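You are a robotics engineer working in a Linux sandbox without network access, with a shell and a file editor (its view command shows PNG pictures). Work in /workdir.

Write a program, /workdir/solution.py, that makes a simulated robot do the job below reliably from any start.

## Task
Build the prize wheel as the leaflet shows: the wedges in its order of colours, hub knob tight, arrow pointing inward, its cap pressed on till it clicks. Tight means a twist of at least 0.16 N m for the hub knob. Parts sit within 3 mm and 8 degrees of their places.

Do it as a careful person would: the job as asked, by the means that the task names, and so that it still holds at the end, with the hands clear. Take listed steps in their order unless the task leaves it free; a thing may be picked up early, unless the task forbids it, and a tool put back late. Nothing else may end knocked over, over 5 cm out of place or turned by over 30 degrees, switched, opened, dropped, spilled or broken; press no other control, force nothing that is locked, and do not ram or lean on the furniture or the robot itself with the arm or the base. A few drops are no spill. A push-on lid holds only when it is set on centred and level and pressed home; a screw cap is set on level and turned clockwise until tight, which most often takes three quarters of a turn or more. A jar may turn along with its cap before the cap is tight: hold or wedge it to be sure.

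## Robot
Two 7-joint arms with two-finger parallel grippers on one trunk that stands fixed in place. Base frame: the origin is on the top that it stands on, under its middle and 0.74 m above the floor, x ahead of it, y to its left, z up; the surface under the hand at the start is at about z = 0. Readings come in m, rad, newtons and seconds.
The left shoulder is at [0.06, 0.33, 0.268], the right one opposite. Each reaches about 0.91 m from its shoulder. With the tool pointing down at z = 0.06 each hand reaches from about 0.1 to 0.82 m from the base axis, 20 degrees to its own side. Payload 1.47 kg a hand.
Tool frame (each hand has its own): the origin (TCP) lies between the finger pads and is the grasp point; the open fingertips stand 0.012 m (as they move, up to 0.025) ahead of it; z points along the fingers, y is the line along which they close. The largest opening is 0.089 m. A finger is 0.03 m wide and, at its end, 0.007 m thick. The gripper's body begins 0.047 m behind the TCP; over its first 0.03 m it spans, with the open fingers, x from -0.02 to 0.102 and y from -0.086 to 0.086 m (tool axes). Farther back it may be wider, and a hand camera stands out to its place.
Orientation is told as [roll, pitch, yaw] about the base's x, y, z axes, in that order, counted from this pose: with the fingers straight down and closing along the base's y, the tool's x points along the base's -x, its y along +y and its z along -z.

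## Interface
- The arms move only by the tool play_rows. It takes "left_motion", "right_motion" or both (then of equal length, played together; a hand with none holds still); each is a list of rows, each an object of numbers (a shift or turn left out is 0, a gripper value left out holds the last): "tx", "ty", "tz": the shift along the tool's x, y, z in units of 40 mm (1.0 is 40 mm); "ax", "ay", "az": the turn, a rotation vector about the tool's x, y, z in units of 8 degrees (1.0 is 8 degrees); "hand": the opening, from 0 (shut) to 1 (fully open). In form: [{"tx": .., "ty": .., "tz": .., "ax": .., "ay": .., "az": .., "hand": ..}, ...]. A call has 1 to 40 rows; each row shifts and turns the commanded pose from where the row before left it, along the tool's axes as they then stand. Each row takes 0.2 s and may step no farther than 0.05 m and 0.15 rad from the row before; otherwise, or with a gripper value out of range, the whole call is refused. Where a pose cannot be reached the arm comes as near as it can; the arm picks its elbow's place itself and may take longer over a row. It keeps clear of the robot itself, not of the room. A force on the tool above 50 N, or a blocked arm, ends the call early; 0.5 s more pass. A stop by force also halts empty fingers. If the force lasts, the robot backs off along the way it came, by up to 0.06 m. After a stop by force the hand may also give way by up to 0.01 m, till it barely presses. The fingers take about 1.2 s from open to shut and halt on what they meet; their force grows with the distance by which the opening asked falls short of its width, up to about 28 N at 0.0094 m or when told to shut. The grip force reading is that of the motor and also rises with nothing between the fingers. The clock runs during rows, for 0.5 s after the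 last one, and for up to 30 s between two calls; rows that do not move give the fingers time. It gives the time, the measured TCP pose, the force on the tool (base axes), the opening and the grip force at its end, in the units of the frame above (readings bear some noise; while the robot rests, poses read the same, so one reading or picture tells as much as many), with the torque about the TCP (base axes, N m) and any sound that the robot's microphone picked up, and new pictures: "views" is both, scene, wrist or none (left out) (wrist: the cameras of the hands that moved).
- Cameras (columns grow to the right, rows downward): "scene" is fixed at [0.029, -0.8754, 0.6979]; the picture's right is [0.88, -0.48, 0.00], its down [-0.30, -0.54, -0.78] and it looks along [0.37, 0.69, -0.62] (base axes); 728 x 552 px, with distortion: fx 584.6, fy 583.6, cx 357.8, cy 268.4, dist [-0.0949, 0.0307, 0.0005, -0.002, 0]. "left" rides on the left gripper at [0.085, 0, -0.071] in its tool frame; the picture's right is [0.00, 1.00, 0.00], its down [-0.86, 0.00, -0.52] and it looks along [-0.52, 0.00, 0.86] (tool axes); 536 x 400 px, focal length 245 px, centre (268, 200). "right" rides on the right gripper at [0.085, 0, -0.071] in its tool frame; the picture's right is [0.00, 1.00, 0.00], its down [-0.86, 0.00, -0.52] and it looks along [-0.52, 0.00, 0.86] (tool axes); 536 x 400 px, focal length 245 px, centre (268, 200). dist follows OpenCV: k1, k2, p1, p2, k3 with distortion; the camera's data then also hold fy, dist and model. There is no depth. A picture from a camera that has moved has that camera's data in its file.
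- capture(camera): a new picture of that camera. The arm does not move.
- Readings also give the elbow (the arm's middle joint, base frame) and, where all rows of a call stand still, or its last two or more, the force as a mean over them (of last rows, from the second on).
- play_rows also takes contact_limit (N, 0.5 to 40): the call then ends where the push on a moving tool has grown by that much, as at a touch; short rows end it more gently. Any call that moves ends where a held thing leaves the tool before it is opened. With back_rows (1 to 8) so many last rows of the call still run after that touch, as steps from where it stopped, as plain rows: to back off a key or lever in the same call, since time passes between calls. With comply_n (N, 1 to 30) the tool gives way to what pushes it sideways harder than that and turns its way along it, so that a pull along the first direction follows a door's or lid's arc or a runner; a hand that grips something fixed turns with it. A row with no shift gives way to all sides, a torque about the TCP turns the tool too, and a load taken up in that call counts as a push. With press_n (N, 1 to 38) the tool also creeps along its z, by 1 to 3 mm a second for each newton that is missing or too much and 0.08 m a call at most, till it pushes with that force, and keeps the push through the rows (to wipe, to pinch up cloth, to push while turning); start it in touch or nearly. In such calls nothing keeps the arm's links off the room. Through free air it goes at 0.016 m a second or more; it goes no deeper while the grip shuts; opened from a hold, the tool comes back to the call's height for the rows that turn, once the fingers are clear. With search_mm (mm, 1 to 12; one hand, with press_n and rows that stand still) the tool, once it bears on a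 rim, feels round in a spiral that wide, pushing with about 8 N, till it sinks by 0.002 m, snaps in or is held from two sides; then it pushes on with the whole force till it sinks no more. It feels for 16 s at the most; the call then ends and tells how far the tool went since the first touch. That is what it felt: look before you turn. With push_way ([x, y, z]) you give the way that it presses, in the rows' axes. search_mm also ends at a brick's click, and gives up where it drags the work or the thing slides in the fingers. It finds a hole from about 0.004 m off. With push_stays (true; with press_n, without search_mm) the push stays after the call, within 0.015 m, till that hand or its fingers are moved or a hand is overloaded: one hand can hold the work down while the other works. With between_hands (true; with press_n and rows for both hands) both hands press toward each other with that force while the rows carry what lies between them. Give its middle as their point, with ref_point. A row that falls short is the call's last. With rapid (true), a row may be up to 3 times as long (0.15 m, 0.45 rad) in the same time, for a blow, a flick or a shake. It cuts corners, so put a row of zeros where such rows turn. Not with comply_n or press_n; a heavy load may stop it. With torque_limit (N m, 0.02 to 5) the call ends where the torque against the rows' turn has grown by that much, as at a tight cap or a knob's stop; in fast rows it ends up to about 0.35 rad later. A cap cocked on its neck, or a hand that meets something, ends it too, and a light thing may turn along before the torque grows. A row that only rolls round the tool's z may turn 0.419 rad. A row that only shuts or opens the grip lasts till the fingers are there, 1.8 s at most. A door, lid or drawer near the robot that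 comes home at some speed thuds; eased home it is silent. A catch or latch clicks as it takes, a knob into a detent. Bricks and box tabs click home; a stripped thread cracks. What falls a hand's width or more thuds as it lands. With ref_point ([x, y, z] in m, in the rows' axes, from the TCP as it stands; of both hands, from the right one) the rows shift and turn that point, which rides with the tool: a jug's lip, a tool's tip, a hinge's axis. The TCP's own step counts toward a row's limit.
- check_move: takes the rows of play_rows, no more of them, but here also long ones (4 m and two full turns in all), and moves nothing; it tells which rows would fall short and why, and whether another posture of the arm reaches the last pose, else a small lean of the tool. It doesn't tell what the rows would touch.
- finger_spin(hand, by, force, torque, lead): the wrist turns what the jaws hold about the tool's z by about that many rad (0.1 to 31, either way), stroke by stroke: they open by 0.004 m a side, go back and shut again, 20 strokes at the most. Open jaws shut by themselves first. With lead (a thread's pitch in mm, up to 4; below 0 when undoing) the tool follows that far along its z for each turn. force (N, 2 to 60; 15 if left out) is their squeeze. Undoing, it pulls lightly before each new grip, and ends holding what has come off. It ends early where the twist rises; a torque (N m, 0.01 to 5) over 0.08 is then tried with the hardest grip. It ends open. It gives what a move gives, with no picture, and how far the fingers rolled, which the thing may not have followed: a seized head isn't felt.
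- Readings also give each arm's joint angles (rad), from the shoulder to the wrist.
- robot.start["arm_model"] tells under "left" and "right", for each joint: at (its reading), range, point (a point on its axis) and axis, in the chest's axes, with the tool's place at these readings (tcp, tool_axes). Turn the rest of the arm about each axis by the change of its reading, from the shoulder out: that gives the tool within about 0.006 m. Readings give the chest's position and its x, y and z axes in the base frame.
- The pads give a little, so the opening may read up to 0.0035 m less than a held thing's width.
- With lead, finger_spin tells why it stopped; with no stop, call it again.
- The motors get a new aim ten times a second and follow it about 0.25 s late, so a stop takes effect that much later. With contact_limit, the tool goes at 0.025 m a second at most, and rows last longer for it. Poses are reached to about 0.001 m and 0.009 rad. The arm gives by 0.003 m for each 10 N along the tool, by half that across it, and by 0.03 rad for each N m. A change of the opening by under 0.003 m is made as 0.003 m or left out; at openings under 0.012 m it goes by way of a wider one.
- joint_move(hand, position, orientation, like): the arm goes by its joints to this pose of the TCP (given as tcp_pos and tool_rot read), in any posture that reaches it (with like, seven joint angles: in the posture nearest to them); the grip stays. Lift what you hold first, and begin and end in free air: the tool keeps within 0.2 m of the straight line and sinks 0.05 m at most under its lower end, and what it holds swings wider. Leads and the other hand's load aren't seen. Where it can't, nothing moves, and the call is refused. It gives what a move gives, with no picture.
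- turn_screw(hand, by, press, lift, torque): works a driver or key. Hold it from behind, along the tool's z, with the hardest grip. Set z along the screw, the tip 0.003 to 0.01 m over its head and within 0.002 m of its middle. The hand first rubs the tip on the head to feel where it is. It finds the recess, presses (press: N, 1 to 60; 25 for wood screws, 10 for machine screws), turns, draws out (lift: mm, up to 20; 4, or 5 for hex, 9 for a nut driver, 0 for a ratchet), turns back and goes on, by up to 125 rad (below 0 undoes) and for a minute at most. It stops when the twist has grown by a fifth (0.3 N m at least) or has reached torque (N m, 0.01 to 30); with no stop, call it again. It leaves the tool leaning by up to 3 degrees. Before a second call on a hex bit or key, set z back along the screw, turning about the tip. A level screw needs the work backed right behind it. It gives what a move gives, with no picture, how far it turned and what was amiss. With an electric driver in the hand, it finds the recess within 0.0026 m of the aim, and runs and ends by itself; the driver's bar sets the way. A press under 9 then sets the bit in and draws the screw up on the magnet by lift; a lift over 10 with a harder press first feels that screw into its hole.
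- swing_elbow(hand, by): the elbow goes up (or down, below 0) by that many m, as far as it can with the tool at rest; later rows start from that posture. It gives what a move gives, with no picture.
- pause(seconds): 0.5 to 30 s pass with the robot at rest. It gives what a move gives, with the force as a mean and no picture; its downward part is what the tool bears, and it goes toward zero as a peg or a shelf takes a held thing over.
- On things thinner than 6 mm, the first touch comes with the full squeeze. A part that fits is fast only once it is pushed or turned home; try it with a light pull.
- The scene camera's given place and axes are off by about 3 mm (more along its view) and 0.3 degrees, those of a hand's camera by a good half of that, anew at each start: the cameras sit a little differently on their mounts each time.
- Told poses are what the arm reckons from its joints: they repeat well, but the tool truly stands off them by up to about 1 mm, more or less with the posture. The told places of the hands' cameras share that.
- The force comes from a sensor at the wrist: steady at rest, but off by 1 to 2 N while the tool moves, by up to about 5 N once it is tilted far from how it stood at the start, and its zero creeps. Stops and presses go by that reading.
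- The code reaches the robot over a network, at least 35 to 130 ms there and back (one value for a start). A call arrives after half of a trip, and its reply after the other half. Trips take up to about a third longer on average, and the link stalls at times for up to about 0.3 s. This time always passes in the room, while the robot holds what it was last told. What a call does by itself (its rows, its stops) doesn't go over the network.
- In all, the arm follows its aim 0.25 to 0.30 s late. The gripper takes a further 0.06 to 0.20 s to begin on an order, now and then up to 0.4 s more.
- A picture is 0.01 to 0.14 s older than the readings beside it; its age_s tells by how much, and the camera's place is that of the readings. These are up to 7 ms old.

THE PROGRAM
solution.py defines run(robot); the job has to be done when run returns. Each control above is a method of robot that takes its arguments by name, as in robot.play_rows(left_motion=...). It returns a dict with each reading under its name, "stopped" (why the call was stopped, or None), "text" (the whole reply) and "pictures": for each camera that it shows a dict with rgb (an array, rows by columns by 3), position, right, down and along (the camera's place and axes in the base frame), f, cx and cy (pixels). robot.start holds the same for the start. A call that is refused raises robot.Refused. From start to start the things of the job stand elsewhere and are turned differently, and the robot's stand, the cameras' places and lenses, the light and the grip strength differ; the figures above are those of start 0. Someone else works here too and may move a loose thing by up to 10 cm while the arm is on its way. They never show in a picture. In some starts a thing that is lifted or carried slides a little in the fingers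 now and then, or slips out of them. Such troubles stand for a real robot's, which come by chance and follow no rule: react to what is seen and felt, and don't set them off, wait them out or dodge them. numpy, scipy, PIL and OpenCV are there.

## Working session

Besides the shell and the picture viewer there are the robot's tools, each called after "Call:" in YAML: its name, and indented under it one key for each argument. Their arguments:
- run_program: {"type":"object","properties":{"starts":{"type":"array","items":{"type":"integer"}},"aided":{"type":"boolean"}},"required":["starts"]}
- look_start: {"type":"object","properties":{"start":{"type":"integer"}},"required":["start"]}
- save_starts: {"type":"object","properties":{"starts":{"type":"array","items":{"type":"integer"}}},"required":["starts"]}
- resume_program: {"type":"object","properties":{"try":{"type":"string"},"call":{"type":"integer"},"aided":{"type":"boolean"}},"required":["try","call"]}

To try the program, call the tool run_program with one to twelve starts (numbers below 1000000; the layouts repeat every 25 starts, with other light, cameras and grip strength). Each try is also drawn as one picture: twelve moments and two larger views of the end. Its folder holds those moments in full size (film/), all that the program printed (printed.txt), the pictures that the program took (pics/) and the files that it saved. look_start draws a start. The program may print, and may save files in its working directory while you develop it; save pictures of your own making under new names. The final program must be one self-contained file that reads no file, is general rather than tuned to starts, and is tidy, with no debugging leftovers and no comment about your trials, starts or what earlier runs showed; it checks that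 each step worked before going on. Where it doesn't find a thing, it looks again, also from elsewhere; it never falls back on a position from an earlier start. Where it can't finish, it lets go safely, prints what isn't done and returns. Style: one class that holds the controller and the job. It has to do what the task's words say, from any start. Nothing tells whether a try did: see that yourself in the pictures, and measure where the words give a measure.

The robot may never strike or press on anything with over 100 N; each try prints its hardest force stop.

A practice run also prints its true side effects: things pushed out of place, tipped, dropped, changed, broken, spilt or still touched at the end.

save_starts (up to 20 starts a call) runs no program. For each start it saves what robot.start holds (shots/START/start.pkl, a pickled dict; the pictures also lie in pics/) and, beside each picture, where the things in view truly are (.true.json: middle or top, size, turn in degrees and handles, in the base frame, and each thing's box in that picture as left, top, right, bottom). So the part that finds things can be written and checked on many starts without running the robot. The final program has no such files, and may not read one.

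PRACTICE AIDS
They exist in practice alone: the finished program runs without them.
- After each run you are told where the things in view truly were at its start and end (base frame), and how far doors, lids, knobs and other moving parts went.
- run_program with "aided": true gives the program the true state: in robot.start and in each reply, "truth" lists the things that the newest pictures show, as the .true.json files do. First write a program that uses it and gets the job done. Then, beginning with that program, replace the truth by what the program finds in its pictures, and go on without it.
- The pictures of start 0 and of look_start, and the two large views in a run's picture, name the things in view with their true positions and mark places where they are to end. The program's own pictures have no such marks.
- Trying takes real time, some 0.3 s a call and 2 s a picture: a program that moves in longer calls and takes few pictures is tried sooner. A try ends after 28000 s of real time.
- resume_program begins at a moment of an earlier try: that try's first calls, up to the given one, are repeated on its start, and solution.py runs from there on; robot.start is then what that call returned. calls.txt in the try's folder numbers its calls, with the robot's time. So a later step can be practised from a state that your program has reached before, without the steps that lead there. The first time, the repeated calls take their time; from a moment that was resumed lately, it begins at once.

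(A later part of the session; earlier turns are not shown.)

```bash
cd /workdir && cat src/ctl.py src/survey.py dev_job.py dev_res.py build.sh
```

```text
class PrizeWheel:
    """The controller of both arms, and the job."""

    def __init__(self, robot):
        self.robot, self.state = robot, robot.start
        self.arms = {hand: arm_geometry(robot.start["arm_model"][hand], robot.start["chest position"])
                     for hand in HANDS}
        self.cast = {hand: table_tint(robot.start["pictures"][hand]["rgb"]) - TABLE_TINT for hand in HANDS}
        self.lens = dict.fromkeys(HANDS, LENS)
        self.finger_views = {hand: [] for hand in HANDS}
        self.held = dict.fromkeys(HANDS)
        self.leaflet, self.colours, self.parts, self.sounds = None, None, [], ""

    # Readings and pictures

    def tool(self, hand):
        axes = Rotation.from_euler("xyz", self.state[hand + "_tool_rot"]).as_matrix() @ DOWN
        return frame(self.state[hand + "_tcp_pos"], axes=axes)

    def joints(self, hand):
        return np.array(self.state[hand + "_joint angles"])

    def opening(self, hand):
        return self.state[hand + "_gripper_width"]

    def view(self, hand):
        """The newest picture of a hand's camera, prepared for finding colours and edges."""
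        picture = self.state["pictures"][hand]
        axes = Rotation.from_matrix(np.c_[picture["right"], picture["down"], picture["along"]]).as_matrix()
        tool = frame(self.state[hand + "_tcp_pos"], axes=axes @ LENS[:3, :3].T)
        view = prepare(picture, self.cast[hand])
        if self.opening(hand) > WIDEST - 0.0005 and len(self.finger_views[hand]) < 4:
            self.finger_views[hand].append({**view, "pose": LENS, "hidden": view["hidden"].copy()})
            fingers, support = refine(FINGERS, np.eye(4), self.finger_views[hand], [0.002] * 6, (8, 6, 4, 3, 2, 2))
            if support > 0.5:
                self.lens[hand] = inv(fingers) @ LENS
        view.update(tool=tool, pose=tool @ self.lens[hand])
        hide_fingers(view, self.opening(hand))
        return view

    def look(self, hand):
        self.play(hand, [{}], views="wrist")
        return self.view(hand)

    # What the arms have to keep clear of

    def fixtures(self, hand):
        """The wall, the leaflet, the neighbours' things, the camera mast and the other arm's column."""
        column = self.arms[other(hand)]["shoulder"]
        solids = [bounds(corners) for corners in (
            pillar((0, 0), 0.08, 0, 0.11), pillar((-0.08, 0), 0.08, 0, 1.0),
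            pillar(column, 0.06, 0, 0.2), pillar(column, 0.085, 0.2, 0.33))]
        solids += [bounds(corners, self.leaflet) for corners in SURROUNDINGS]
        return solids + [bounds(LEAFLET[0][1], self.leaflet, np.array([-0.262, 0, 0.15]) / 0.302)]

    def solids(self, but=None):
        return [bounds(corners, part["pose"]) for part in self.parts if part is not but
                for _, corners in SHAPES[part["kind"]][0] if len(corners)]

    def own_gap(self, hand, links, tool_balls):
        """The room between the hand or wrist and the same arm's column and upper arm."""
        column = bounds(pillar(self.arms[hand]["shoulder"], 0.05, 0, 0.32))
        far_end = np.concatenate([links[:, 6:], tool_balls], 1)
        return np.minimum(gap_to_solids(far_end, [column]), gap_to_balls(far_end, links[:, :2]) + 0.015)

    def body(self, hand, postures):
        """Balls that enclose the whole arm and what it holds, in each of these postures."""
        tools, links = forward(self.arms[hand], postures)
        held = self.held[hand]
        load = apply(held["pose"], corners_of(SHAPES[held["kind"]][0])[::3]) if held else ()
        return np.concatenate([links, carried(tools, hand_balls(self.opening(hand), load))], 1)

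    def postures(self, hand, poses, opening, but=None, near=None, count=72):
        """For each tool pose the arm's best posture, and its strain: endless where there is none."""
        arm, fixtures = self.arms[hand], self.fixtures(hand)
        balls = carried(poses, hand_balls(opening))
        bulky = balls[0, :, 3] > 0.01
        solids = fixtures + self.solids(but)
        crowded = (strain(gap_to_solids(balls[:, bulky], solids + [TABLE]), 0.03)
                   + strain(gap_to_solids(balls[:, ~bulky], solids), 0.01))
        usable = np.flatnonzero(np.isfinite(crowded))
        costs, best = np.full(len(poses), np.inf), np.zeros((len(poses), 7))
        index, q = inverse(arm, poses[usable], count)
        if len(q):
            index, links = usable[index], forward(arm, q)[1]
            outward = np.cross(Z, links[:, 6, :3] - arm["shoulder"])
            swing = np.sum((links[:, 2, :3] - arm["shoulder"]) * outward, 1) / norm(outward, axis=1)
            cost = (crowded[index] + strain(joint_margin(arm, q), JOINT_ROOM).sum(1) + strain(q[:, 3] - 0.42, 0.4)
                    + strain(gap_to_solids(links[:, 2:], fixtures + [TABLE]) - 0.01, 0.08)
                    + strain(self.own_gap(hand, links, balls[index][:, bulky]), 0.04)
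                    + 20 * swing ** 2 + 0.15 * (q[:, 2] ** 2 + q[:, 4] ** 2))
            if near is not None:
                cost += 2 * np.abs(q - near).sum(1)
            order = np.argsort(-cost)
            costs[index[order]], best[index[order]] = cost[order], q[order]
        return best, costs

    # Moves

    def play(self, hand, rows, **options):
        """Play rows, and tell why they were stopped, if they were."""
        self.state = self.robot.play_rows(**{hand + "_motion": rows}, **options)
        self.sounds += "".join(self.state["text"].partition("heard:")[2].splitlines()[:1])
        return self.state["stopped"] or ""

    def rows(self, hand, goal, step=0.03):
        """Rows along the straight way to a pose."""
        change = inv(self.tool(hand)) @ goal
        spin = Rotation.from_matrix(change[:3, :3]).as_rotvec()
        count = int(min(40, max(1, np.ceil(norm(change[:3, 3]) / step), np.ceil(norm(spin) / 0.12))))
        shifts = change[:3, 3] @ Rotation.from_rotvec(np.outer(np.arange(count), spin / count)).as_matrix()
        return [dict(zip(("tx", "ty", "tz", "ax", "ay", "az"),
                         map(float, np.r_[shift / 0.04, np.degrees(spin) / 8] / count))) for shift in shifts]

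    def move(self, hand, goal, step=0.03, opening=None, **options):
        """Go straight to a pose, and tell why that was stopped, if it was."""
        rows = self.rows(hand, goal, step)
        if opening is not None:
            rows[0]["hand"] = min(opening / WIDEST, 1.0)
        return self.play(hand, rows, **options)

    def rise(self, hand, height, **options):
        return self.move(hand, raised(self.tool(hand), height), **options)

    def grip(self, hand, opening):
        self.play(hand, [{"hand": min(opening / WIDEST, 1.0)}])

    def settle(self, hand, goal, within=0.00035):
        """Step toward a pose till the readings agree with it."""
        for _ in range(4):
            error = inv(self.tool(hand)) @ goal
            if (norm((goal - self.tool(hand))[:2, 3]) < within and norm(error[:3, 3]) < 0.001
                    and Rotation.from_matrix(error[:3, :3]).magnitude() < 0.008):
                return
            self.move(hand, goal, 0.01)

    def route(self, hand, goal, blockers=None):
        """Postures by way of which the arm gets to a goal without touching anything."""
        arm, start = self.arms[hand], self.joints(hand)
        fixtures, solids = self.fixtures(hand), self.solids() + [TABLE]
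        stops, checked = [start, goal], {}

        def clear(a, b):
            q = between(stops[a], stops[b])
            balls, tcp = self.body(hand, q), forward(arm, q)[0][:, :3, 3]
            gaps = [(gap_to_solids(balls[:, 2:], fixtures), 0.025), (gap_to_solids(balls[:, 6:], solids), 0.015),
                    (self.own_gap(hand, balls[:, :8], balls[:, 8:]), 0.01)]
            if blockers is not None:
                gaps.append((gap_to_balls(balls, blockers), 0.02))
            ends = [k for k, stop in ((0, a), (-1, b)) if stop < 2]
            straight = np.linspace(tcp[0], tcp[-1], 20)
            return (all(gap.min() > min([wanted, *(gap[ends] - 0.003)]) for gap, wanted in gaps)
                    and norm(tcp[:, None] - straight, axis=2).min(1).max() < 0.15
                    and tcp[:, 2].min() > tcp[[0, -1], 2].min() - 0.035)

        if clear(0, 1):
            return [goal]
        for q in np.linspace(start, goal, 5):
            T = forward(arm, q)[0][0]
            outward = (T[:3, 3] - arm["shoulder"]) * [1, 1, 0]
            inward = outward * (0.33 / norm(outward) - 1)
            poses = np.array([frame(pull * inward + lift * Z) @ T for pull in (0, 1) for lift in (0, 0.05, 0.13, 0.28)])
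            found, costs = self.postures(hand, poses, self.opening(hand), near=q, count=48)
            stops += list(found[np.isfinite(costs)])
        effort = 0.8 + np.abs(np.array(stops)[:, None] - stops).max(2) + 0.2 * norm(np.array(stops)[:, None] - stops, axis=2)
        queue, reached = [(0.0, [0])], set()
        while queue:
            spent, way = heapq.heappop(queue)
            if way[-1] in reached or (len(way) > 1 and not clear(*way[-2:])):
                continue
            if way[-1] == 1:
                return [stops[k] for k in way[1:]]
            reached.add(way[-1])
            for k in set(range(len(stops))) - reached:
                ahead = effort[k, 1] * (k != 1) - effort[way[-1], 1] * (len(way) > 1)
                heapq.heappush(queue, (spent + effort[way[-1], k] + ahead, way + [k]))
        return None

    def follow(self, hand, route):
        for q in route:
            T = forward(self.arms[hand], q)[0][0]
            angles = Rotation.from_matrix(T[:3, :3] @ DOWN).as_euler("xyz")
            try:
                self.state = self.robot.joint_move(hand=hand, position=T[:3, 3].tolist(),
                                                   orientation=angles.tolist(), like=q.tolist())
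            except self.robot.Refused:
                return False
            if self.state["stopped"]:
                return False
        return True

    def give_way(self, hand, swept):
        """Take an idle arm out of the room that the other one needs."""
        if gap_to_balls(self.body(hand, self.joints(hand)), swept)[0] > 0.06:
            return True
        shoulder = self.arms[hand]["shoulder"]
        poses = np.array([frame([*shoulder[:2], 0.33], np.sign(shoulder[1]) * bearing)
                          @ frame([radius, 0, 0], np.pi) @ frame(axes=DOWN)
                          for bearing in np.arange(-0.3, 2.0, 0.3) for radius in (0.3, 0.45, 0.58)])
        q, costs = self.postures(hand, poses, self.opening(hand))
        costs += strain(gap_to_balls(self.body(hand, q), swept) - 0.02, 0.25) + 0.2 * np.abs(q - self.joints(hand)).max(1)
        blockers = self.body(other(hand), self.joints(other(hand)))[0]
        for k in ranked(costs)[:6]:
            route = self.route(hand, q[k], blockers)
            if route and self.follow(hand, route):
                return True
        return False

    def travel(self, hand, goal, then=None):
        """Go through free air to a posture, with room to go on to another one; tell whether that worked."""
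        route = self.route(hand, goal)
        if route is None:
            return False
        stops = [self.joints(hand), *route, goal if then is None else then]
        swept = self.body(hand, np.vstack([between(a, b, 0.25) for a, b in zip(stops, stops[1:])])).reshape(-1, 4)
        return self.give_way(other(hand), swept[swept[:, 3] != 0.004]) and self.follow(hand, route)

    # Finding things

    def find_room(self):
        """Find the base, and the leaflet behind it, which also tells where the wall is."""
        views = [self.view(hand) for hand in HANDS]
        self.first_view = views[0]
        for spin in (0.7, -1.4, 0.7, None):
            fit, base = max([cover("base", blob, view, 0) for view in views for blob in blobs(colour_mask(view, "blue"))]
                            + [(0, None)], key=lambda item: item[0])
            if fit > 0.75:
                self.leaflet, sure = find_leaflet(views, base[:3, 3])
                if sure > 0.35:
                    return views
            for hand in HANDS if spin else ():
                self.move(hand, self.tool(hand) @ frame(yaw=spin * np.sign(self.joints(hand)[6] * self.arms[hand]["sign"][6]) * -1))
                views.append(self.look(hand))
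        raise RuntimeError("the base and its leaflet are not to be seen")

    def screens(self, hand, view):
        """The parts of a picture that are taken up by the robot, the leaflet and what a hand holds."""
        mask = np.zeros_like(view["hidden"])
        things = [pillar(self.arms[side]["shoulder"], radius, 0, top)
                  for side in HANDS for radius, top in ((0.068, 0.015), (0.05, 0.3))]
        things += [pillar((0, 0), 0.05, 0, 0.1), pillar((0, 0), 0.08, 0.08, 0.1), apply(self.leaflet, LEAFLET[0][1])]
        things += [ball[:3] + ball[3] * np.vstack([np.eye(3), -np.eye(3), box([-0.58] * 3, [0.58] * 3)])
                   for ball in self.body(other(hand), self.joints(other(hand)))[0]]
        things += [apply(self.tool(side) @ held["pose"], corners_of(SHAPES[held["kind"]][0]))
                   for side, held in self.held.items() if held]
        for corners in things:
            ahead = apply(inv(view["pose"]), corners)[:, 2] > 0.02
            if ahead.any():
                paint(mask, view, corners[ahead])
        return mask

    def survey(self, cells, height):
        """Yield views from above, each showing as many of these places as can be, till all have been seen."""
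        (x0, y0), (x1, y1) = WORK_AREA
        poses = np.array([self.leaflet @ frame([x, y, height], yaw) @ frame(axes=DOWN)
                          for x in np.arange(x0, x1, 0.13) for y in np.arange(y0 + 0.05, y1, 0.13)
                          for yaw in np.arange(8) * np.pi / 4])
        stations = []
        for hand in HANDS:
            reach = norm(poses[:, :2, 3] - self.arms[hand]["shoulder"][:2], axis=1)
            within = poses[(reach > 0.25) & (reach < 0.66)]
            for T, q, cost in zip(within, *self.postures(hand, within, WIDEST, count=36)):
                if cost < 2:
                    stations.append((hand, q, cost, in_sight({**self.first_view, "pose": T @ LENS}, cells, 1.55 * (height + 0.07))))
        need = np.ones(len(cells))
        while stations:
            gains = [shown @ need / (6 + cost + np.abs(q - self.joints(hand)).max()) for hand, q, cost, shown in stations]
            hand, q, _, shown = stations.pop(int(np.argmax(gains)))
            if shown @ need < 0.9:
                return
            if self.travel(hand, q):
                seen = self.look(hand)
                seen["hidden"] |= self.screens(hand, seen)
                need[shown] *= 0.5
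                need[in_sight(seen, cells, 1.6 * (height + 0.07))] = 0
                yield seen

    def work_cells(self):
        """Places on the table where a part may lie."""
        (x0, y0), (x1, y1) = WORK_AREA
        grid = np.mgrid[x0 + 0.04:x1:0.05, y0 + 0.03:y1:0.05, 0:1].reshape(3, -1).T
        cells = apply(self.leaflet, grid[(grid[:, 0] < -0.02) | (np.abs(grid[:, 1]) > 0.23)])
        feet = np.array([[0, 0]] + [self.arms[hand]["shoulder"][:2] for hand in HANDS])
        return cells[(norm(cells[:, None, :2] - feet, axis=2).min(1) > 0.09) & (cells[:, 0] > 0.02)]

import pickle,time,traceback
SHOWN=[];LOG=[]
def vec(T): return (np.r_[T[:3,3],Rotation.from_matrix(T[:3,:3]).as_rotvec()]*1e3).round(1)
def words(r): return [l for l in r['text'].split('\n') if not l.startswith(('t:','left_','right_','chest','right joints','left joints','stopped in row'))]
def sounds(r): return [l for l in r['text'].split('\n') if 'heard' in l]
def show(v,model,T,text,px=300):
    e=visible_edges(model,T,v)
    if len(e)==0: return
    uv,n=edge_normals(v,T,e);c=(uv.min(0)+uv.max(0))/2;size=int(np.ptp(uv,axis=0).max()*1.15+40);sc=px/size
    M=np.array([[sc,0,px/2-c[0]*sc],[0,sc,px/2-c[1]*sc]])
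    im=cv2.warpAffine((255*(v['rgb'][:,:,::-1]/255.)**.75).astype(np.uint8),M,(px,px),flags=cv2.INTER_CUBIC)
    o,s=trace(v,uv,n,2)
    for p,oo,ss in zip(uv,o,s):
        q=M@[*p,1];cv2.circle(im,(int(q[0]*16),int(q[1]*16)),10,(0,255,0) if abs(oo)<.9 and ss>FAINT_EDGE else (0,0,255),-1,cv2.LINE_AA,4)
    text=f'{len(SHOWN)} c{len(LOG)-1} {text}';cv2.putText(im,text,(2,14),0,.5,(0,0,0),3);cv2.putText(im,text,(2,14),0,.5,(255,255,255),1)
    SHOWN.append(cv2.imencode('.jpg',im,[1,92])[1])
def spy(robot):
    class R:
        start=robot.start;Refused=robot.Refused
        def __getattr__(s,name):
            def call(**k):
                try: r=getattr(robot,name)(**k)
                except robot.Refused as e:
                    LOG.append((name,k,None));print('REFUSED',name,k.get('hand'),np.round(k.get('position',[0]),3),np.round(k.get('like',[0]),2),e);raise
                LOG.append((name,k,r))
                if r.get('stopped') and 'contact_limit' not in k: print('STOPPED',len(LOG)-1,name,r['stopped'][:200])
                return r
            return call
    return R()
def dev_stop(why): raise KeyboardInterrupt(why)
def dev_done(w): pickle.dump({k:v for k,v in vars(w).items() if k not in ('robot','state','finger_views')},open(f'self{len(LOG)-1+OFFSET}.pkl','wb'))
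LOOKS=[0]
def dev_lost(w,kind):
    LOOKS[0]+=1
    if LOOKS[0]>10: dev_stop('lost '+kind)
RESUME=None;OFFSET=0
def resume(w): pass
def run(robot):
    global ROBOT
    ROBOT=robot
    import sys,io
    np.set_printoptions(precision=3,suppress=True,linewidth=200)
    LOG.append(('start',{},robot.start));w=PrizeWheel(spy(robot)) if not RESUME else PrizeWheel.__new__(PrizeWheel);resume(w);t0=time.time();out=sys.stdout;sys.stdout=open('out.txt','w')
    try: w.build()
    except BaseException: traceback.print_exc(file=sys.stdout)
    finally:
        sys.stdout.close();sys.stdout=out
        print('wall',round(time.time()-t0),'cpu',round(time.process_time()),'built',sum(p['built'] for p in w.parts),open('out.txt').read()[-90:] if sum(p['built'] for p in w.parts)<17 else '')
        pickle.dump(LOG,open('log.pkl','wb'));pickle.dump(SHOWN,open('shown.pkl','wb'))
RESUME='/workdir/runs/012_start3/self238.pkl'
def resume(w):
    vars(w).update(pickle.load(open(RESUME,'rb')));w.robot=spy(ROBOT);w.state=ROBOT.start;w.finger_views={h:[0]*4 for h in HANDS}
    for p in w.parts:
        if p['built'] and p['kind']!='base': p['pose'][2,3]={'bearing':.02,'disc':.032}.get(p['kind'],.038)
#!/bin/bash
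cd /workdir
cat src/head.py src/geo.py <(echo; echo) src/kin.py src/parts.py src/see.py src/leaf.py src/ctl.py src/survey.py $(ls src/job.py 2>/dev/null) > lib.py
cat lib.py "$@" > solution.py
python3 -c "import ast;ast.parse(open('solution.py').read())"
```

```bash
cd /workdir && sed -n 240,270p src/job.py; cat src/parts.py src/see.py
```

```text
                    if costs[k] + STOPOVER < min([plan[0] for plan in found] + [np.inf]):
                        spots, onward = stops = stops or self.stopovers(kind, part)
                        if len(spots):
                            there = self.efforts(hand, spots @ poses[k], GRIPS[kind][0] + 0.012, 0.08, part)[0]
                            found.append((costs[k] + STOPOVER + (there + onward).min(), hand, poses[k], False))
            found = sorted((plan for plan in found if np.isfinite(plan[0])), key=lambda plan: plan[0])
            if found and found[0][0] < 2:
                break
        return found

    def approach(self, hand, goal, lifts, opening, but=None):
        """Travel to a place straight above a tool pose, as high as the first lift that works."""
        low, cost = self.postures(hand, goal[None], opening, but, count=180)
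        for lift in lifts if np.isfinite(cost[0]) else ():
            high, cost = self.postures(hand, raised(goal, lift)[None], self.opening(hand), near=low[0], count=180)
            if np.isfinite(cost[0]) and self.travel(hand, high[0], low[0]):
                return True
            if self.held[hand] and not self.holding(hand):
                break
        return False

    # Handling a part

    def holding(self, hand):
        """Whether the fingers still hold their part."""
        if self.held[hand] and "left the tool" in (self.state["stopped"] or ""):
            self.play(hand, [{}] * 5)
        if self.held[hand] and self.opening(hand) < 0.005:
            print("   LOST", self.held[hand]["kind"], vec(self.tool(hand)), self.sounds)  #D
            self.last_seen, self.held[hand] = self.tool(hand)[:3, 3], None
            self.rise(hand, 0.04, step=0.01)
def washer(outer, inner, low, high):
    return [prism(circle(outer), low, high, holes=[circle(inner, count=24)])]


def base_model():
    socket = prism(square(0.025, SOCKET[:2, 3], np.pi / 4), BASE_TOP, SOCKET_TOP, 0.0017, foot=False,
                   holes=[square(0.0168, SOCKET[:2, 3], np.pi / 4)])
    return [prism(square(0.24), 0, BASE_TOP, 0.007), socket,
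            prism(circle(0.006, count=24), 0.03, 0.0715, foot=False),
            prism(circle(0.004, count=24), 0.0715, STUD_TOP, foot=False)]


def disc_model():
    ribs = [line(spoke @ [0.022, side * 0.00125, 0.0113], spoke @ [0.097, side * 0.00125, 0.0113],
                 spoke @ Y * side, Z, 0.006)
            for spoke in turn(Z, (np.arange(8) + 0.5) * np.pi / 4) for side in (1, -1)]
    return [prism(circle(0.1078, count=96), 0, 0.012, 0.01, holes=[circle(0.1026, count=96)]),
            (np.vstack(ribs), np.zeros((0, 3))),
            prism(circle(0.017), 0.01, 0.03, foot=False, holes=[circle(0.0062, count=24)])]


def wedge_model():
    """A wedge, with its origin under the peg and its x pointing away from the wheel's middle."""
    arc = np.linspace(-1, 1, 13) * (np.pi / 8 - np.arcsin(0.0022 / 0.101))
    outline = np.vstack([[0.0205, -0.0061], np.c_[np.cos(arc), np.sin(arc)] * 0.1009, [0.0205, 0.0061]])
    return [prism(outline - [PEG_RADIUS, 0], 0.0008, 0.0076, 0.0023),
            prism(circle(0.006, count=24), 0.008, 0.0241, foot=False)]


def arrow_model():
    """The arrow, with its origin under the hole and its x toward the tip."""
    half = np.array([[-0.01, -0.01], [0.0095, -0.01], [0.05, -0.001]])
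    return [prism(np.vstack([half, half[::-1] * [1, -1]]), 0, 0.01, 0.0017, holes=[square(0.0096)])]


def finger_model():
    """Edges of the fully open fingers in the tool's frame."""
    tip, edges = fingertip(WIDEST), []
    for ends in ([[0.011, 0, -0.00135], [-0.011, 0, -0.00135]], [[-0.0146, 0, -0.004], [-0.0146, 0, -0.03]],
                 [[0.0135, 0.002, 0], [0.0135, 0.0055, 0]], [[0.015, 0.00734, -0.002], [0.015, 0.00734, -0.012]],
                 [[0.015, 0.00826, -0.017], [0.015, 0.00826, -0.035]]):
        edges += [line(*(np.add(ends, [0, WIDEST / 2, tip]) * [1, side, 1]), Z, -Z, 0.0008) for side in (1, -1)]
    return [(np.vstack(edges), np.zeros((0, 3)))]


def grasps(kind, lean):
    """Poses of the tool, in a part's frame, that grip it with this lean about the closing line."""
    width, height, period = GRIPS[kind]
    offset = 0.007 * np.clip(lean / 0.2, -1, 1)
    grasp = (frame([0, 0, height + (0.015 - abs(offset)) * np.sin(abs(lean))], axes=DOWN @ turn(Y, -lean))
             @ frame([-offset, 0, -fingertip(width)]))
    return np.array([frame(yaw=yaw) @ grasp for yaw in np.arange(0, 6.28, period or np.pi / 8)])


def leaflet_points(spots):
    """Points on the leaning leaflet, from metres to the left of its middle and shares of its height."""
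    left, share = np.moveaxis(np.asarray(spots, float), -1, 0)
    return np.stack([0.15 * share, left, 0.003 + 0.262 * share], -1)


def leaflet_model():
    corners = leaflet_points([(0.21, 0), (-0.21, 0), (-0.21, 1), (0.21, 1)])
    edges = [line(a, b, Z, -Z, 0.009) for a, b in zip(corners, np.roll(corners, -1, axis=0))]
    return [(np.vstack(edges), np.vstack([corners, corners * [1.3, 1, 0]]))]


BASE_TOP, SOCKET_TOP, STUD_TOP, PEG_RADIUS = 0.018, 0.04, 0.083, 0.0878
SOCKET = frame([0.1, 0.1, 0], -0.75 * np.pi)
WEDGES = ("red", "purple", "yellow", "teal")

# For each kind of part: its model, its colour, and the turn after which it looks the same.
SHAPES = {
    "base": (base_model(), "blue", np.pi / 2),
    "bearing": (washer(0.0189, 0.007, 0.0007, 0.0116), "steel", 0),
    "disc": (disc_model(), "wood", np.pi / 4),
    **{colour: (wedge_model(), colour, 2 * np.pi) for colour in WEDGES},
    "ring": (washer(0.029, 0.0175, 0.0015, 0.0108), "white", 0),
    "spacer": (washer(0.021, 0.0064, 0.001, 0.0095), "brass", 0),
    "knob": ([prism(circle(0.012), 0, 0.0135), prism(circle(0.0175), 0.0135, 0.0237)], "black", 0),
    "post": ([prism(square(0.016), 0, 0.0515, 0.0017), prism(square(0.008), 0.0515, 0.073, 0.0013, foot=False)],
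             "wood", np.pi / 2),
    "arrow": (arrow_model(), "orange", 2 * np.pi),
    "cap": ([prism(square(0.02), 0.0004, 0.015, 0.0013, crisp=False)], "white", np.pi / 2),
}

# For each kind of part: its width between the fingers, how high the fingertips stand, and the turn between grips.
GRIPS = {
    "bearing": (0.038, 0.0025, 0), "disc": (0.034, 0.0145, 0), **dict.fromkeys(WEDGES, (0.012, 0.011, 0)),
    "ring": (0.058, 0.0022, 0), "spacer": (0.042, 0.0022, 0), "knob": (0.035, 0.012, 0),
    "post": (0.016, 0.032, np.pi / 2), "arrow": (0.02, 0.0022, np.pi), "cap": (0.02, 0.004, np.pi / 2),
}

# For each kind of part: the part that it goes on, and the heights above the table of its seat,
# of the mouth where the fit gets close, and of what it has to clear on the way there.
SEATS = {
    "bearing": ("base", 0.02, 0.0715, STUD_TOP), "disc": ("base", 0.032, 0.0715, STUD_TOP),
    **dict.fromkeys(WEDGES, ("disc", 0.038, 0.0435, 0.046)), "ring": ("disc", 0.046, 0.062, STUD_TOP),
    "spacer": ("disc", 0.062, 0.0715, STUD_TOP), "knob": ("disc", 0.0735, STUD_TOP, STUD_TOP),
    "post": ("base", 0.02, SOCKET_TOP, SOCKET_TOP), "arrow": ("post", 0.0715, 0.093, 0.093),
    "cap": ("post", 0.0815, 0.093, 0.093),
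}

# For each kind that the fingertips may push home: the opening for that, and the height of the face pushed.
PUSHES = {"bearing": (0.02, 0.012), "disc": (0.02, 0.03), "ring": (0.042, 0.012), "spacer": (0.02, 0.01),
          "post": (0.0, 0.073), "arrow": (0.013, 0.01), "cap": (0.0, 0.016)}

# Shifts (along the fingers' width, along their closing line) that are tried when a part will not go in.
PROBES = np.array([(0, 0), (0, 0), (0.8, 0), (-0.8, 0), (0, 0.7), (0, -0.7), (1.6, 0), (-1.6, 0),
                   (0.9, 0.9), (-0.9, -0.9), (0.9, -0.9), (-0.9, 0.9), (2.4, 0), (-2.4, 0)]) / 1000
LEAFLET, FINGERS = leaflet_model(), finger_model()
TABLE = np.array([[0, 0, 1.0, 0]])

# In the leaflet's frame: where the kit is laid out, and the wall and the room kept for the neighbours' things.
WORK_AREA = np.array([[-0.62, -0.61], [0.19, 0.66]])
SURROUNDINGS = [box((0.21, -3, -1), (2, 3, 3)), box((-0.7, -3, -1), (0.21, -0.68, 0.11)),
                box((-0.02, -3, -1), (0.21, -0.75, 0.28)), box((-0.02, 0.72, -1), (0.21, 3, 0.28))]


def tints(rgb):
    """Log red and log blue against green, and log brightness."""
    logs = np.log(cv2.GaussianBlur(rgb.astype(np.float32), (0, 0), 0.8) + 6)
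    return np.dstack([logs[..., 0] - logs[..., 1], logs[..., 2] - logs[..., 1], logs.mean(2)])


def table_tint(rgb):
    """The green table's tint in a picture, which tells the camera's colour cast."""
    values = tints(rgb)[::4, ::4].reshape(-1, 3)
    values, tint = values[values[:, 2] > 3.8], np.array([-0.11, -0.13])
    for width in (0.16, 0.12, 0.08, 0.06, 0.05, 0.04):
        weight = np.exp(-np.sum((values[:, :2] - tint) ** 2, 1) / (2 * width ** 2))
        tint = weight @ values[:, :2] / weight.sum()
    return tint


def prepare(picture, cast):
    """A picture's lens, its colours without the camera's cast, and its colour slopes."""
    values = tints(picture["rgb"])
    chroma = values[..., :2] - cast.astype(np.float32)
    off_table = norm(chroma - TABLE_TINT, axis=2)
    table = values[..., 2][off_table < 0.05]
    opponents = cv2.GaussianBlur(picture["rgb"].astype(np.float32), (0, 0), 0.6) @ OPPONENT_COLOURS
    return {"rgb": picture["rgb"], "dist": np.array(picture.get("dist", [0] * 5), float),
            "focal": np.array([picture["f"], picture.get("fy", picture["f"])]),
            "centre": np.array([picture["cx"], picture["cy"]]) - 0.5,
            "hue": np.degrees(np.arctan2(chroma[..., 1], chroma[..., 0])), "saturation": norm(chroma, axis=2),
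            "off table": off_table, "light": values[..., 2] - (np.median(table) if len(table) > 500 else 4.8),
            "du": cv2.Sobel(opponents, -1, 1, 0, scale=1 / 8), "dv": cv2.Sobel(opponents, -1, 0, 1, scale=1 / 8),
            "hidden": np.zeros(off_table.shape, np.uint8)}


def hide_fingers(view, opening):
    outline = ((0, 0), (0.008, 0), (0, 0.055), (0.012, 0.035), (0.02, 0.055))
    for side in (1, -1):
        paint(view["hidden"], view, apply(view["tool"], [[x, side * (opening / 2 + y), fingertip(opening) - z]
                                                         for x in (-0.016, 0.016) for y, z in outline]))
    view["hidden"][int(view["centre"][1] + 0.49 * view["focal"][1]):] = 1


def colour_mask(view, colour):
    (first, last), (palest, fullest), (darkest, lightest) = COLOURS[colour]
    mask = (((view["hue"] - first) % 360 <= last - first) & (palest <= view["saturation"])
            & (view["saturation"] < fullest) & (darkest < view["light"]) & (view["light"] < lightest))
    if colour == "brass":
        mask |= (view["light"] > 0.35) & (view["saturation"] < palest)
    return (mask & (view["off table"] > OFF_TABLE) & (view["hidden"] == 0)).astype(np.uint8)


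def corners_of(model):
    return np.vstack([corners for _, corners in model])


def placed(model, T):
    """A model moved to a pose, to be fitted as one with others."""
    return [(np.c_[apply(T, edges[:, :3]), (edges[:, 3:].reshape(-1, 3) @ T[:3, :3].T).reshape(-1, 9)],
             apply(T, corners)) for edges, corners in model]


def silhouette(model, T, view):
    mask = np.zeros_like(view["hidden"])
    for _, corners in model:
        if len(corners):
            paint(mask, view, apply(T, corners))
    return mask & (1 - view["hidden"])


def without(view, mask):
    return {**view, "hidden": view["hidden"] | mask}


def middle(mask):
    moments = cv2.moments(mask, True)
    return np.array([moments["m10"], moments["m01"]]) / max(moments["m00"], 1)


def blobs(mask):
    """The filled outlines of the patches in a mask, as masks of their own."""
    mask = cv2.morphologyEx(mask.astype(np.uint8), cv2.MORPH_OPEN, np.ones((3, 3), np.uint8))
    return [cv2.fillPoly(np.zeros_like(mask), [outline], 1)
            for outline in cv2.findContours(mask, cv2.RETR_CCOMP, cv2.CHAIN_APPROX_SIMPLE)[0]
            if cv2.contourArea(outline, True) < -25]


def overlap(a, b):
    return cv2.countNonZero(a & b) / max(cv2.countNonZero(a | b), 1)


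def cover(kind, blob, view, level):
    """The pose of a part lying at this level whose silhouette covers a patch best, and how well."""
    model, _, period = SHAPES[kind]
    corners = corners_of(model)
    height = level + model[0][1][:, 2].max() / 2
    aim = unproject(view, middle(blob), height)[0]
    best = (0.0, None)
    if np.isnan(aim).any():
        return best
    for yaw in np.linspace(0, period, int(period / 0.2) + 1, endpoint=False):
        T = frame([*aim[:2], level], yaw) @ frame([*-corners[:, :2].mean(0), 0])
        for _ in range(4 if kind in ("base", "disc") else 2):
            shape = silhouette(model, T, view)
            if not 0.25 < cv2.countNonZero(shape) / cv2.countNonZero(blob) < 4:
                break
            T = frame(np.nan_to_num(aim - unproject(view, middle(shape), height)[0])) @ T
        else:
            best = max(best, (overlap(silhouette(model, T, view), blob), T), key=lambda item: item[0])
        if best[1] is None and yaw > 0.3:
            break
    return best


def in_sight(view, points, distance):
    """Which of these points a view shows from nearby, with some free room round them."""
    around = points[:, None] + np.c_[circle(0.025, count=4), np.zeros(4)]
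    return ((sample(1 - view["hidden"], project(view, around)) > 0).all(1)
            & (norm(points - view["pose"][:3, 3], axis=1) < distance))


def shown_share(model, T, view):
    """How much of a part the view would show."""
    corners = apply(T, corners_of(model))
    return sample(1 - view["hidden"], project(view, corners)).mean()


def recognise(kind, T, view):
    """The pose near T at which a view shows a part, and the support for it: nil without the part's colour."""
    model, colour, period = SHAPES[kind]
    outline = model[:1] if kind == "base" else model
    turns = np.linspace(-0.4, 0.4, 31) if kind == "disc" else np.linspace(-0.2, 0.2, 7) if period else [0.0]
    T = search(outline, T, [view], 0.007, turns)
    T, support = refine(outline, T, [view], [0.004, 0.004, 0.0004, FIXED, FIXED, 0.1 if period else FIXED], (3, 2, 2))
    shape = silhouette(model, T, view)
    tinted = cv2.countNonZero(shape & colour_mask(view, colour)) / max(cv2.countNonZero(shape), 1)
    shown = shown_share(outline, T, view) > (0.45 if kind in ("base", "disc") else 0.8)
    return T, support * (shown and tinted > 0.2)


def sightings(view, kinds, wanted, level=0.0):
    """Yield (kind, pose, score) for what looks like these kinds of part, at places that are wanted."""
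    free = view["hidden"] == 0
    things = blobs((view["off table"] > OFF_TABLE) & free)
    for kind in kinds:
        model, colour, _ = SHAPES[kind]
        mask = colour_mask(view, colour)
        patches = [blob for blob in things if cv2.countNonZero(blob & mask) > 0.3 * cv2.countNonZero(blob)]
        extra = [mask] + [(view["light"] < dark) & free for dark in (-0.5, -0.85, -1.2) if colour == "black"]
        for blob in [blob for layer in extra for blob in blobs(layer)]:
            if all(overlap(blob, seen) < 0.8 for seen in patches):
                patches.append(blob)
        for blob in patches:
            if not wanted(unproject(view, middle(blob), level)[0]):
                continue
            fit, T = cover(kind, blob, view, level)
            if fit < 0.45:
                continue
            T, support = recognise(kind, T, view)
            if support:
                yield kind, T, support * overlap(silhouette(model, T, view), blob) ** 0.5


def inside(part, another):
    """Whether the middle of one part lies within another's outline."""
    point = apply(inv(another["pose"]) @ part["pose"], SHAPES[part["kind"]][0][0][1].mean(0))
    outline = cv2.convexHull(SHAPES[another["kind"]][0][0][1][:, :2].astype(np.float32))
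    return cv2.pointPolygonTest(outline, (float(point[0]), float(point[1])), True) > -0.008
```

```bash
cd /workdir && cat src/geo.py src/leaf.py; cat t13.py fake.py
```

```text
def turn(axis, angle):
    """Rotation matrices about one axis, for one angle or an array of them."""
    return Rotation.from_rotvec(np.multiply.outer(angle, np.asarray(axis, float))).as_matrix()


def frame(position=(0, 0, 0), yaw=0.0, axes=None):
    T = np.eye(4)
    T[:3, :3] = turn(Z, yaw) if axes is None else axes
    T[:3, 3] = position
    return T


def raised(T, height):
    return frame([0, 0, height]) @ T


def apply(T, points):
    return np.asarray(points, float) @ T[:3, :3].T + T[:3, 3]


def yaw_of(T):
    return np.arctan2(T[1, 0], T[0, 0])


def wrap(angle, period=2 * np.pi):
    return (angle + period / 2) % period - period / 2


def circle(radius, centre=(0, 0), count=48):
    a = np.arange(count) * 2 * np.pi / count
    return np.c_[np.cos(a), np.sin(a)] * radius + centre


def square(side, centre=(0, 0), yaw=0.0):
    a = yaw + np.pi / 4 + np.arange(4) * np.pi / 2
    return np.c_[np.cos(a), np.sin(a)] * side / np.sqrt(2) + centre


def line(start, end, face_a, face_b, step):
    """Samples of the edge between two faces, as rows of point, tangent and both normals."""
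    start, end = np.asarray(start, float), np.asarray(end, float)
    length = norm(end - start)
    count = max(1, int(length / step))
    share = (np.arange(count) + 0.5) / count
    rest = np.r_[(end - start) / length, face_a, face_b]
    return np.c_[start + np.outer(share, end - start), np.tile(rest, (count, 1))]


def prism(outline, low, high, step=0.002, foot=True, crisp=True, holes=()):
    """An upright convex solid: the edges that a camera may see, and its corners.

    The top edges of one that is not crisp count only where they are part of its outline.
    """
    edges = []
    for ring, outer in [(outline, True)] + [(hole[::-1], False) for hole in holes]:
        ahead = np.roll(ring, -1, axis=0)
        normals = np.cross(np.c_[ahead - ring, np.zeros(len(ring))], Z)
        normals /= norm(normals, axis=1)[:, None]
        for a, b, n, before in zip(ring, ahead, normals, np.roll(normals, 1, axis=0)):
            edges.append(line([*a, high], [*b, high], n, Z if crisp else 0.1 * Z, step))
            if outer and foot:
                edges.append(line([*a, low], [*b, low], n, -Z, step))
            if outer:
                edges.append(line([*a, low + 0.001], [*a, high - 0.001], n, before, step))
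    corners = np.vstack([np.c_[outline, np.full(len(outline), z)] for z in (low, high)])
    return np.vstack(edges), corners


def encloses(corners, points, margin):
    """Which of these points lie within a prism, by at least a margin."""
    outline = corners[:len(corners) // 2]
    inward = np.cross(Z, np.roll(outline, -1, axis=0) - outline)
    depth = np.einsum("nmi,mi->nm", points[:, None] - outline, inward / norm(inward, axis=1)[:, None]).min(1)
    return (depth > margin) & (points[:, 2] > corners[0, 2] + margin) & (points[:, 2] < corners[-1, 2] - margin)


def project(view, points):
    """Pixel positions of points in the base frame; far outside for those behind the camera."""
    local = (np.asarray(points, float) - view["pose"][:3, 3]) @ view["pose"][:3, :3]
    depth = np.maximum(local[..., 2], 1e-4)
    x, y = local[..., 0] / depth, local[..., 1] / depth
    k1, k2, p1, p2, k3 = view["dist"]
    if k1:
        r = np.minimum(x * x + y * y, 2.0)
        gain = 1 + r * (k1 + r * (k2 + r * k3))
        x, y = (x * gain + 2 * p1 * x * y + p2 * (r + 2 * x * x),
                y * gain + 2 * p2 * x * y + p1 * (r + 2 * y * y))
    return np.clip(np.stack([x, y], -1) * view["focal"] + view["centre"], -2e3, 2e3)


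def unproject(view, pixels, height):
    """Where the rays through these pixels meet a level plane; NaN where they do not."""
    K = np.diag([*view["focal"], 1.0])
    K[:2, 2] = view["centre"]
    flat = cv2.undistortPoints(np.asarray(pixels, float).reshape(-1, 1, 2), K, view["dist"])
    rays = np.c_[flat[:, 0], np.ones(len(flat))] @ view["pose"][:3, :3].T
    eye = view["pose"][:3, 3]
    return eye + rays * ((height - eye[2]) / np.where(rays[:, 2] < -0.05, rays[:, 2], np.nan))[:, None]


def sample(image, pixels):
    """Bilinear values at an array of pixel positions; zero outside the image."""
    flat = np.asarray(pixels, np.float32).reshape(-1, 2)
    padded = np.resize(flat, (-(-len(flat) // 1024), 1024, 2))
    values = cv2.remap(image, padded, None, cv2.INTER_LINEAR)
    return values.reshape(-1, *image.shape[2:])[:len(flat)].reshape(pixels.shape[:-1] + image.shape[2:])


def paint(mask, view, corners, value=1):
    hull = cv2.convexHull(np.round(project(view, corners)).astype(np.int32))
    cv2.fillConvexPoly(mask, hull, value)


def visible_edges(model, T, view):
    """The edge samples of a model at pose T that this view shows."""
    eye = apply(inv(T), view["pose"][:3, 3])
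    mask = view["hidden"].copy()
    found = []
    for edges, corners in model[::-1]:
        sight = eye - edges[:, :3]
        front_a = np.sum(sight * edges[:, 6:9], 1) > 0
        front_b = np.sum(sight * edges[:, 9:12], 1) > 0
        seen = edges[(front_a != front_b) | (front_a & (edges[:, 11] > 0.5))]
        if len(seen):
            free = 1 - cv2.dilate(mask, np.ones((5, 5), np.uint8))
            found.append(seen[sample(free, project(view, apply(T, seen[:, :3]))) > 0])
        if len(corners):
            paint(mask, view, apply(T, corners))
    return np.vstack(found) if found else np.zeros((0, 12))


def edge_normals(view, T, edges):
    """Pixel positions of edge samples and the unit normals of the edges there."""
    uv = project(view, apply(T, edges[:, :3]))
    along = project(view, apply(T, edges[:, :3] + 1e-4 * edges[:, 3:6])) - uv
    along /= norm(along, axis=1)[:, None] + 1e-12
    return uv, along[:, ::-1] * [1, -1]


def trace(view, uv, normal, reach):
    """Signed distance along each normal to the clearest colour step nearby, and its strength."""
    steps = np.arange(-reach - 0.5, reach + 0.6, 0.5)
    spots = uv[:, None] + steps[None, :, None] * normal[:, None]
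    along = normal[:, None, ::-1] * [1, -1]
    slope = sum(sample(view["du"], spots + k * along) * normal[:, None, :1]
                + sample(view["dv"], spots + k * along) * normal[:, None, 1:] for k in (-1, 0, 1))
    strength = norm(slope, axis=2) / 3
    left, mid, right = strength[:, :-2], strength[:, 1:-1], strength[:, 2:]
    merit = np.where((mid > left) & (mid >= right), mid, 0) * np.exp(-0.7 * (steps[1:-1] / reach) ** 2)
    rows, best = np.arange(len(uv)), merit.argmax(1)
    a, b, c = left[rows, best], mid[rows, best], right[rows, best]
    offset = steps[1:-1][best] + 0.25 * np.clip((a - c) / np.minimum(a - 2 * b + c, -1e-6), -1, 1)
    return offset, np.where(merit[rows, best] > 0, b, 0)


def nudged(T, change):
    """T shifted and turned about its own origin, by a change given in its own axes."""
    return T @ frame(change[:3], axes=Rotation.from_rotvec(change[3:]).as_matrix())


def refine(model, T, views, spread, reaches=(4, 3, 2, 2)):
    """Fit a model's edges to the pictures, held near T by a spread for each of its six freedoms.

    Gives the pose and the share of the visible edges that the pictures confirm.
    """
    spread, change, support = np.asarray(spread, float), np.zeros(6), 0.0
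    for reach in reaches:
        now, rows = nudged(T, change), []
        for view in views:
            edges = visible_edges(model, now, view)
            if len(edges):
                uv, normal = edge_normals(view, now, edges)
                slopes = [np.sum((project(view, apply(nudged(T, change + 1e-5 * unit), edges[:, :3]))
                                  - uv) * normal, 1) / 1e-5 for unit in np.eye(6)]
                rows.append(np.c_[np.transpose(slopes), np.transpose(trace(view, uv, normal, reach))])
        if sum(map(len, rows)) < 8:
            return T, 0.0
        rows = np.vstack(rows)
        J, offset, strength = rows[:, :6] * spread, rows[:, 6], rows[:, 7]
        trust, step = np.clip((strength - FAINT_EDGE) / 6, 0, 1), np.zeros(6)
        for scale in np.array([1, 0.6, 0.4, 0.3, 0.25, 0.25]) * reach:
            weight = trust / (1 + ((offset - J @ step) / scale) ** 2) ** 2
            step = np.linalg.solve((J.T * weight) @ J + np.eye(6), (J.T * weight) @ offset - change / spread)
        change = change + step * spread
        support = np.mean((np.abs(offset - J @ step) < 0.9) & (strength > FAINT_EDGE))
    return nudged(T, change), support


def search(model, T, views, radius, turns=(0.0,)):
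    """The pose on a grid of shifts and turns round T whose edges lie best on those of the pictures."""
    pixel = min(norm(view["pose"][:3, 3] - T[:3, 3]) / view["focal"][0] for view in views)
    ticks = np.linspace(-radius, radius, 2 * int(np.clip(radius / (1.5 * pixel), 1, 12)) + 1)
    shifts = np.stack(np.meshgrid(ticks, ticks, [0.0]), -1).reshape(-1, 3) @ T[:3, :3].T
    best = (-1.0, T)
    for angle in turns:
        turned, total, count = T @ frame(yaw=angle), np.zeros(len(shifts)), 10
        for view in views:
            edges = visible_edges(model, turned, view)
            edges = edges[::len(edges) // 100 + 1]
            if len(edges):
                normal = edge_normals(view, turned, edges)[1]
                uv = project(view, apply(turned, edges[:, :3]) + shifts[:, None])
                slope = norm(sample(view["du"], uv) * normal[:, :1] + sample(view["dv"], uv) * normal[:, 1:], axis=2)
                total, count = total + np.sum(slope / (slope + 8), 1), count + len(edges)
        if total.max() / count > best[0]:
            best = (total.max() / count, frame(shifts[total.argmax()]) @ turned)
    return best[1]
def leaflet_match(poses, views):
    """How well the leaflet's blank paper, blue prints and surroundings agree with the pictures."""
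    blank = [(u, s) for u in (0.195, 0.14, 0.11, -0.025, -0.06, -0.175, -0.195) for s in (0.06, 0.16, 0.26)]
    blank += [(u, 0.95) for u in np.linspace(-0.19, -0.01, 6)] + [(-0.18, 0.38), (-0.19, 0.5), (-0.14, 0.52)]
    printed = [(u - 0.1215, s + 0.155) for u in (-0.025, 0, 0.025) for s in (-0.08, 0, 0.08)]
    printed += [(0.07, 0.13), (0.04, 0.12), (0.04, 0.22), (0.015, 0.17), (0.165, 0.73), (0.08, 0.65)]
    around = [(u, -0.04) for u in np.linspace(-0.2, 0.2, 9)]
    around += [(u, s) for u in (-0.228, 0.228) for s in np.linspace(0.05, 0.95, 7)]
    points = leaflet_points(blank + printed + around)
    points = np.einsum("nij,mj->nmi", poses[:, :3, :3], points) + poses[:, None, :3, 3]
    groups = np.repeat(np.eye(3), [len(blank), len(printed), len(around)], axis=0)
    total, count = 0.0, 4.0
    for view in views:
        layers = np.dstack([colour_mask(view, "white"), colour_mask(view, "print"), 1 - view["hidden"]])
        paper, ink, seen = np.moveaxis(sample(cv2.blur(layers.astype(np.float32), (3, 3)), project(view, points)), -1, 0)
        total = total + np.c_[paper @ groups[:, 0], ink @ groups[:, 1], (seen - paper) @ groups[:, 2]]
        count = count + seen @ groups
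    return np.prod(total / count, axis=1) ** (1 / 3)


def find_leaflet(views, near):
    """The leaflet's pose, facing a place on the table, and how sure that is."""
    grid = np.mgrid[-1.3:1.31:0.06, 0.1:0.42:0.015, -0.2:0.21:0.015].reshape(3, -1).T
    for step in (1, 0.4, 0.15):
        poses = np.tile(np.eye(4), (len(grid), 1, 1))
        poses[:, :3, :3] = turn(Z, grid[:, 0])
        poses[:, :2, 3] = near[:2] + np.einsum("nij,nj->ni", poses[:, :2, :2], grid[:, 1:])
        match = leaflet_match(poses, views)
        best = np.argsort(-match)[:6]
        finer = np.mgrid[-2:3, -2:3, -2:3].reshape(3, -1).T * [0.024, 0.006, 0.006] * step
        grid = (grid[best, None] + finer).reshape(-1, 3)
    T, support = refine(LEAFLET, poses[best[0]], views, [0.01, 0.01, 1e-4, 1e-4, 1e-4, 0.03], (8, 5, 3, 2))
    return T, match[best[0]] * support


def read_colours(views, leaflet):
    """The colours in the leaflet's view from above, clockwise from its upper left, if they are clear."""
    angle, radius = np.meshgrid(np.pi * (0.75 - np.arange(8) / 4), [0.014, 0.018, 0.025], indexing="ij")
    spots = np.stack([-0.1215 - radius * np.cos(angle), 0.155 + radius * np.sin(angle) / 0.302], -1)
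    shifts = np.mgrid[-4:5, -4:5].reshape(2, -1, 1, 1).transpose(1, 2, 3, 0) * [0.002, 0.002 / 0.302]
    best = (0.6, None)
    for view in views:
        masks = np.dstack([colour_mask({**view, "hidden": 0}, colour) for colour in WEDGES]).astype(np.float32)
        for shares in sample(masks, project(view, apply(leaflet, leaflet_points(spots + shifts)))).mean(2):
            order = shares.argmax(1)
            if len(set(order[:4])) == 4 and (order[:4] == order[4:]).all() and shares.max(1).min() > best[0]:
                best = (shares.max(1).min(), [WEDGES[k] for k in order])
    return best[1]


# offline planning check on all layouts
import sys,lib,builtins
from fake import *
lib.LOG=[];lib.vec=lambda T:0;lib.show=lambda *a:0
from ds import tpose
D=pickle.load(open('tmp/ds.pkl','rb'))
for i in map(int,sys.argv[1:]):
    r=Fake(i);w=PrizeWheel(r);w.leaflet,V,tr=D[i];t0=time.time();out=[]
    for k,T in tr:
        if k in SHAPES and not (k not in WEDGES and w.loose(k)): w.add(k,T)
    b=w.loose('base')[0];w.forget(b)
    sys.stdout=open('/dev/null','w');B=w.base_in(V);sys.stdout=sys.__stdout__
    if B is None: B=b['pose']@frame(yaw=np.pi/2);out.append('NOBASE')
    w.add('base',B,built=True)
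    for kind in ['bearing','disc',*WEDGES*2,'ring','spacer','knob','post','arrow','cap']:
        txt=kind[:4]
        for rep in range(3):
            if not w.loose(kind): txt+='?';break
            part=w.loose(kind)[0];lift=max(CARRY_HEIGHT-part['pose'][2,3],.05);P=w.plans(part)
            for n,(cost,hand,grasp,direct) in enumerate(P[:8]):
                if w.approach(hand,part['pose']@grasp,(lift,.07,.05),GRIPS[kind][0]+.022,part): break
            else: txt+=f' UNREACH{len(P)}';w.forget(part);break
            txt+=f" {hand[0]}{cost:.1f}"+(f"/{np.arcsin(grasp[2,0]):.1f}" if abs(grasp[2,0])>.01 else '')+('' if direct else 'R')+'!'*n
            w.forget(part);w.held[hand]={'kind':kind,'pose':inv(grasp)};r.s[hand+'_gripper_width']=GRIPS[kind][0];r.s['stopped']=None;w.state=r.s
            if direct: k=w.carry(hand,w.seats(kind),0,max(CARRY_HEIGHT,SEATS[kind][3]+.02))
            else:
                S,c=w.stopovers(kind);k=w.carry(hand,S,c,CARRY_HEIGHT)
                if k is not None: w.add(kind,S[k])
            w.held[hand]=None;r.s[hand+'_gripper_width']=WIDEST
            if k is None: txt+=' NOCARRY';break
            if direct: break
        w.add(kind,w.seats(kind)[0],built=True);out.append(txt)
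    print(i,f'moves {r.n} {r.t:.0f}s cpu {time.time()-t0:.0f}',' | '.join(out),flush=True)
from lib import *
import pickle,time
np.set_printoptions(precision=3,suppress=True,linewidth=200)
def start(i): return pickle.load(open(f'/workdir/shots/{i}/start.pkl','rb'))
class Fake:
    Refused=KeyError
    def __init__(s,i): s.start=start(i);s.s=dict(s.start);s.t=0;s.n=0
    def joint_move(s,hand,position,orientation,like):
        s.t+=.8+1.15*np.abs(np.array(like)-s.s[hand+'_joint angles']).max();s.n+=1
        s.s=dict(s.s);s.s[hand+'_tcp_pos']=position;s.s[hand+'_tool_rot']=orientation;s.s[hand+'_joint angles']=like
        A=Rotation.from_euler('xyz',orientation).as_matrix()@DOWN@LENS[:3,:3]
        s.s['pictures']={**s.s['pictures'],hand:{**s.s['pictures'][hand],'right':A[:,0],'down':A[:,1],'along':A[:,2]}}
        return s.s
    def play_rows(s,**k): return s.s
if __name__=='__main__':
  for i in (0,1,6,14,19):
    r=Fake(i);w=PrizeWheel(r);t0=time.time();V=w.find_room();print(read_colours(V,w.leaflet))
    P=[(v['tool'][:2,3],round(np.degrees(yaw_of(v['tool'])))) for v in w.survey(w.work_cells(),.3,V[0])]
    print(i,len(P),r.n,round(r.t),round(time.time()-t0,1),*P)
```

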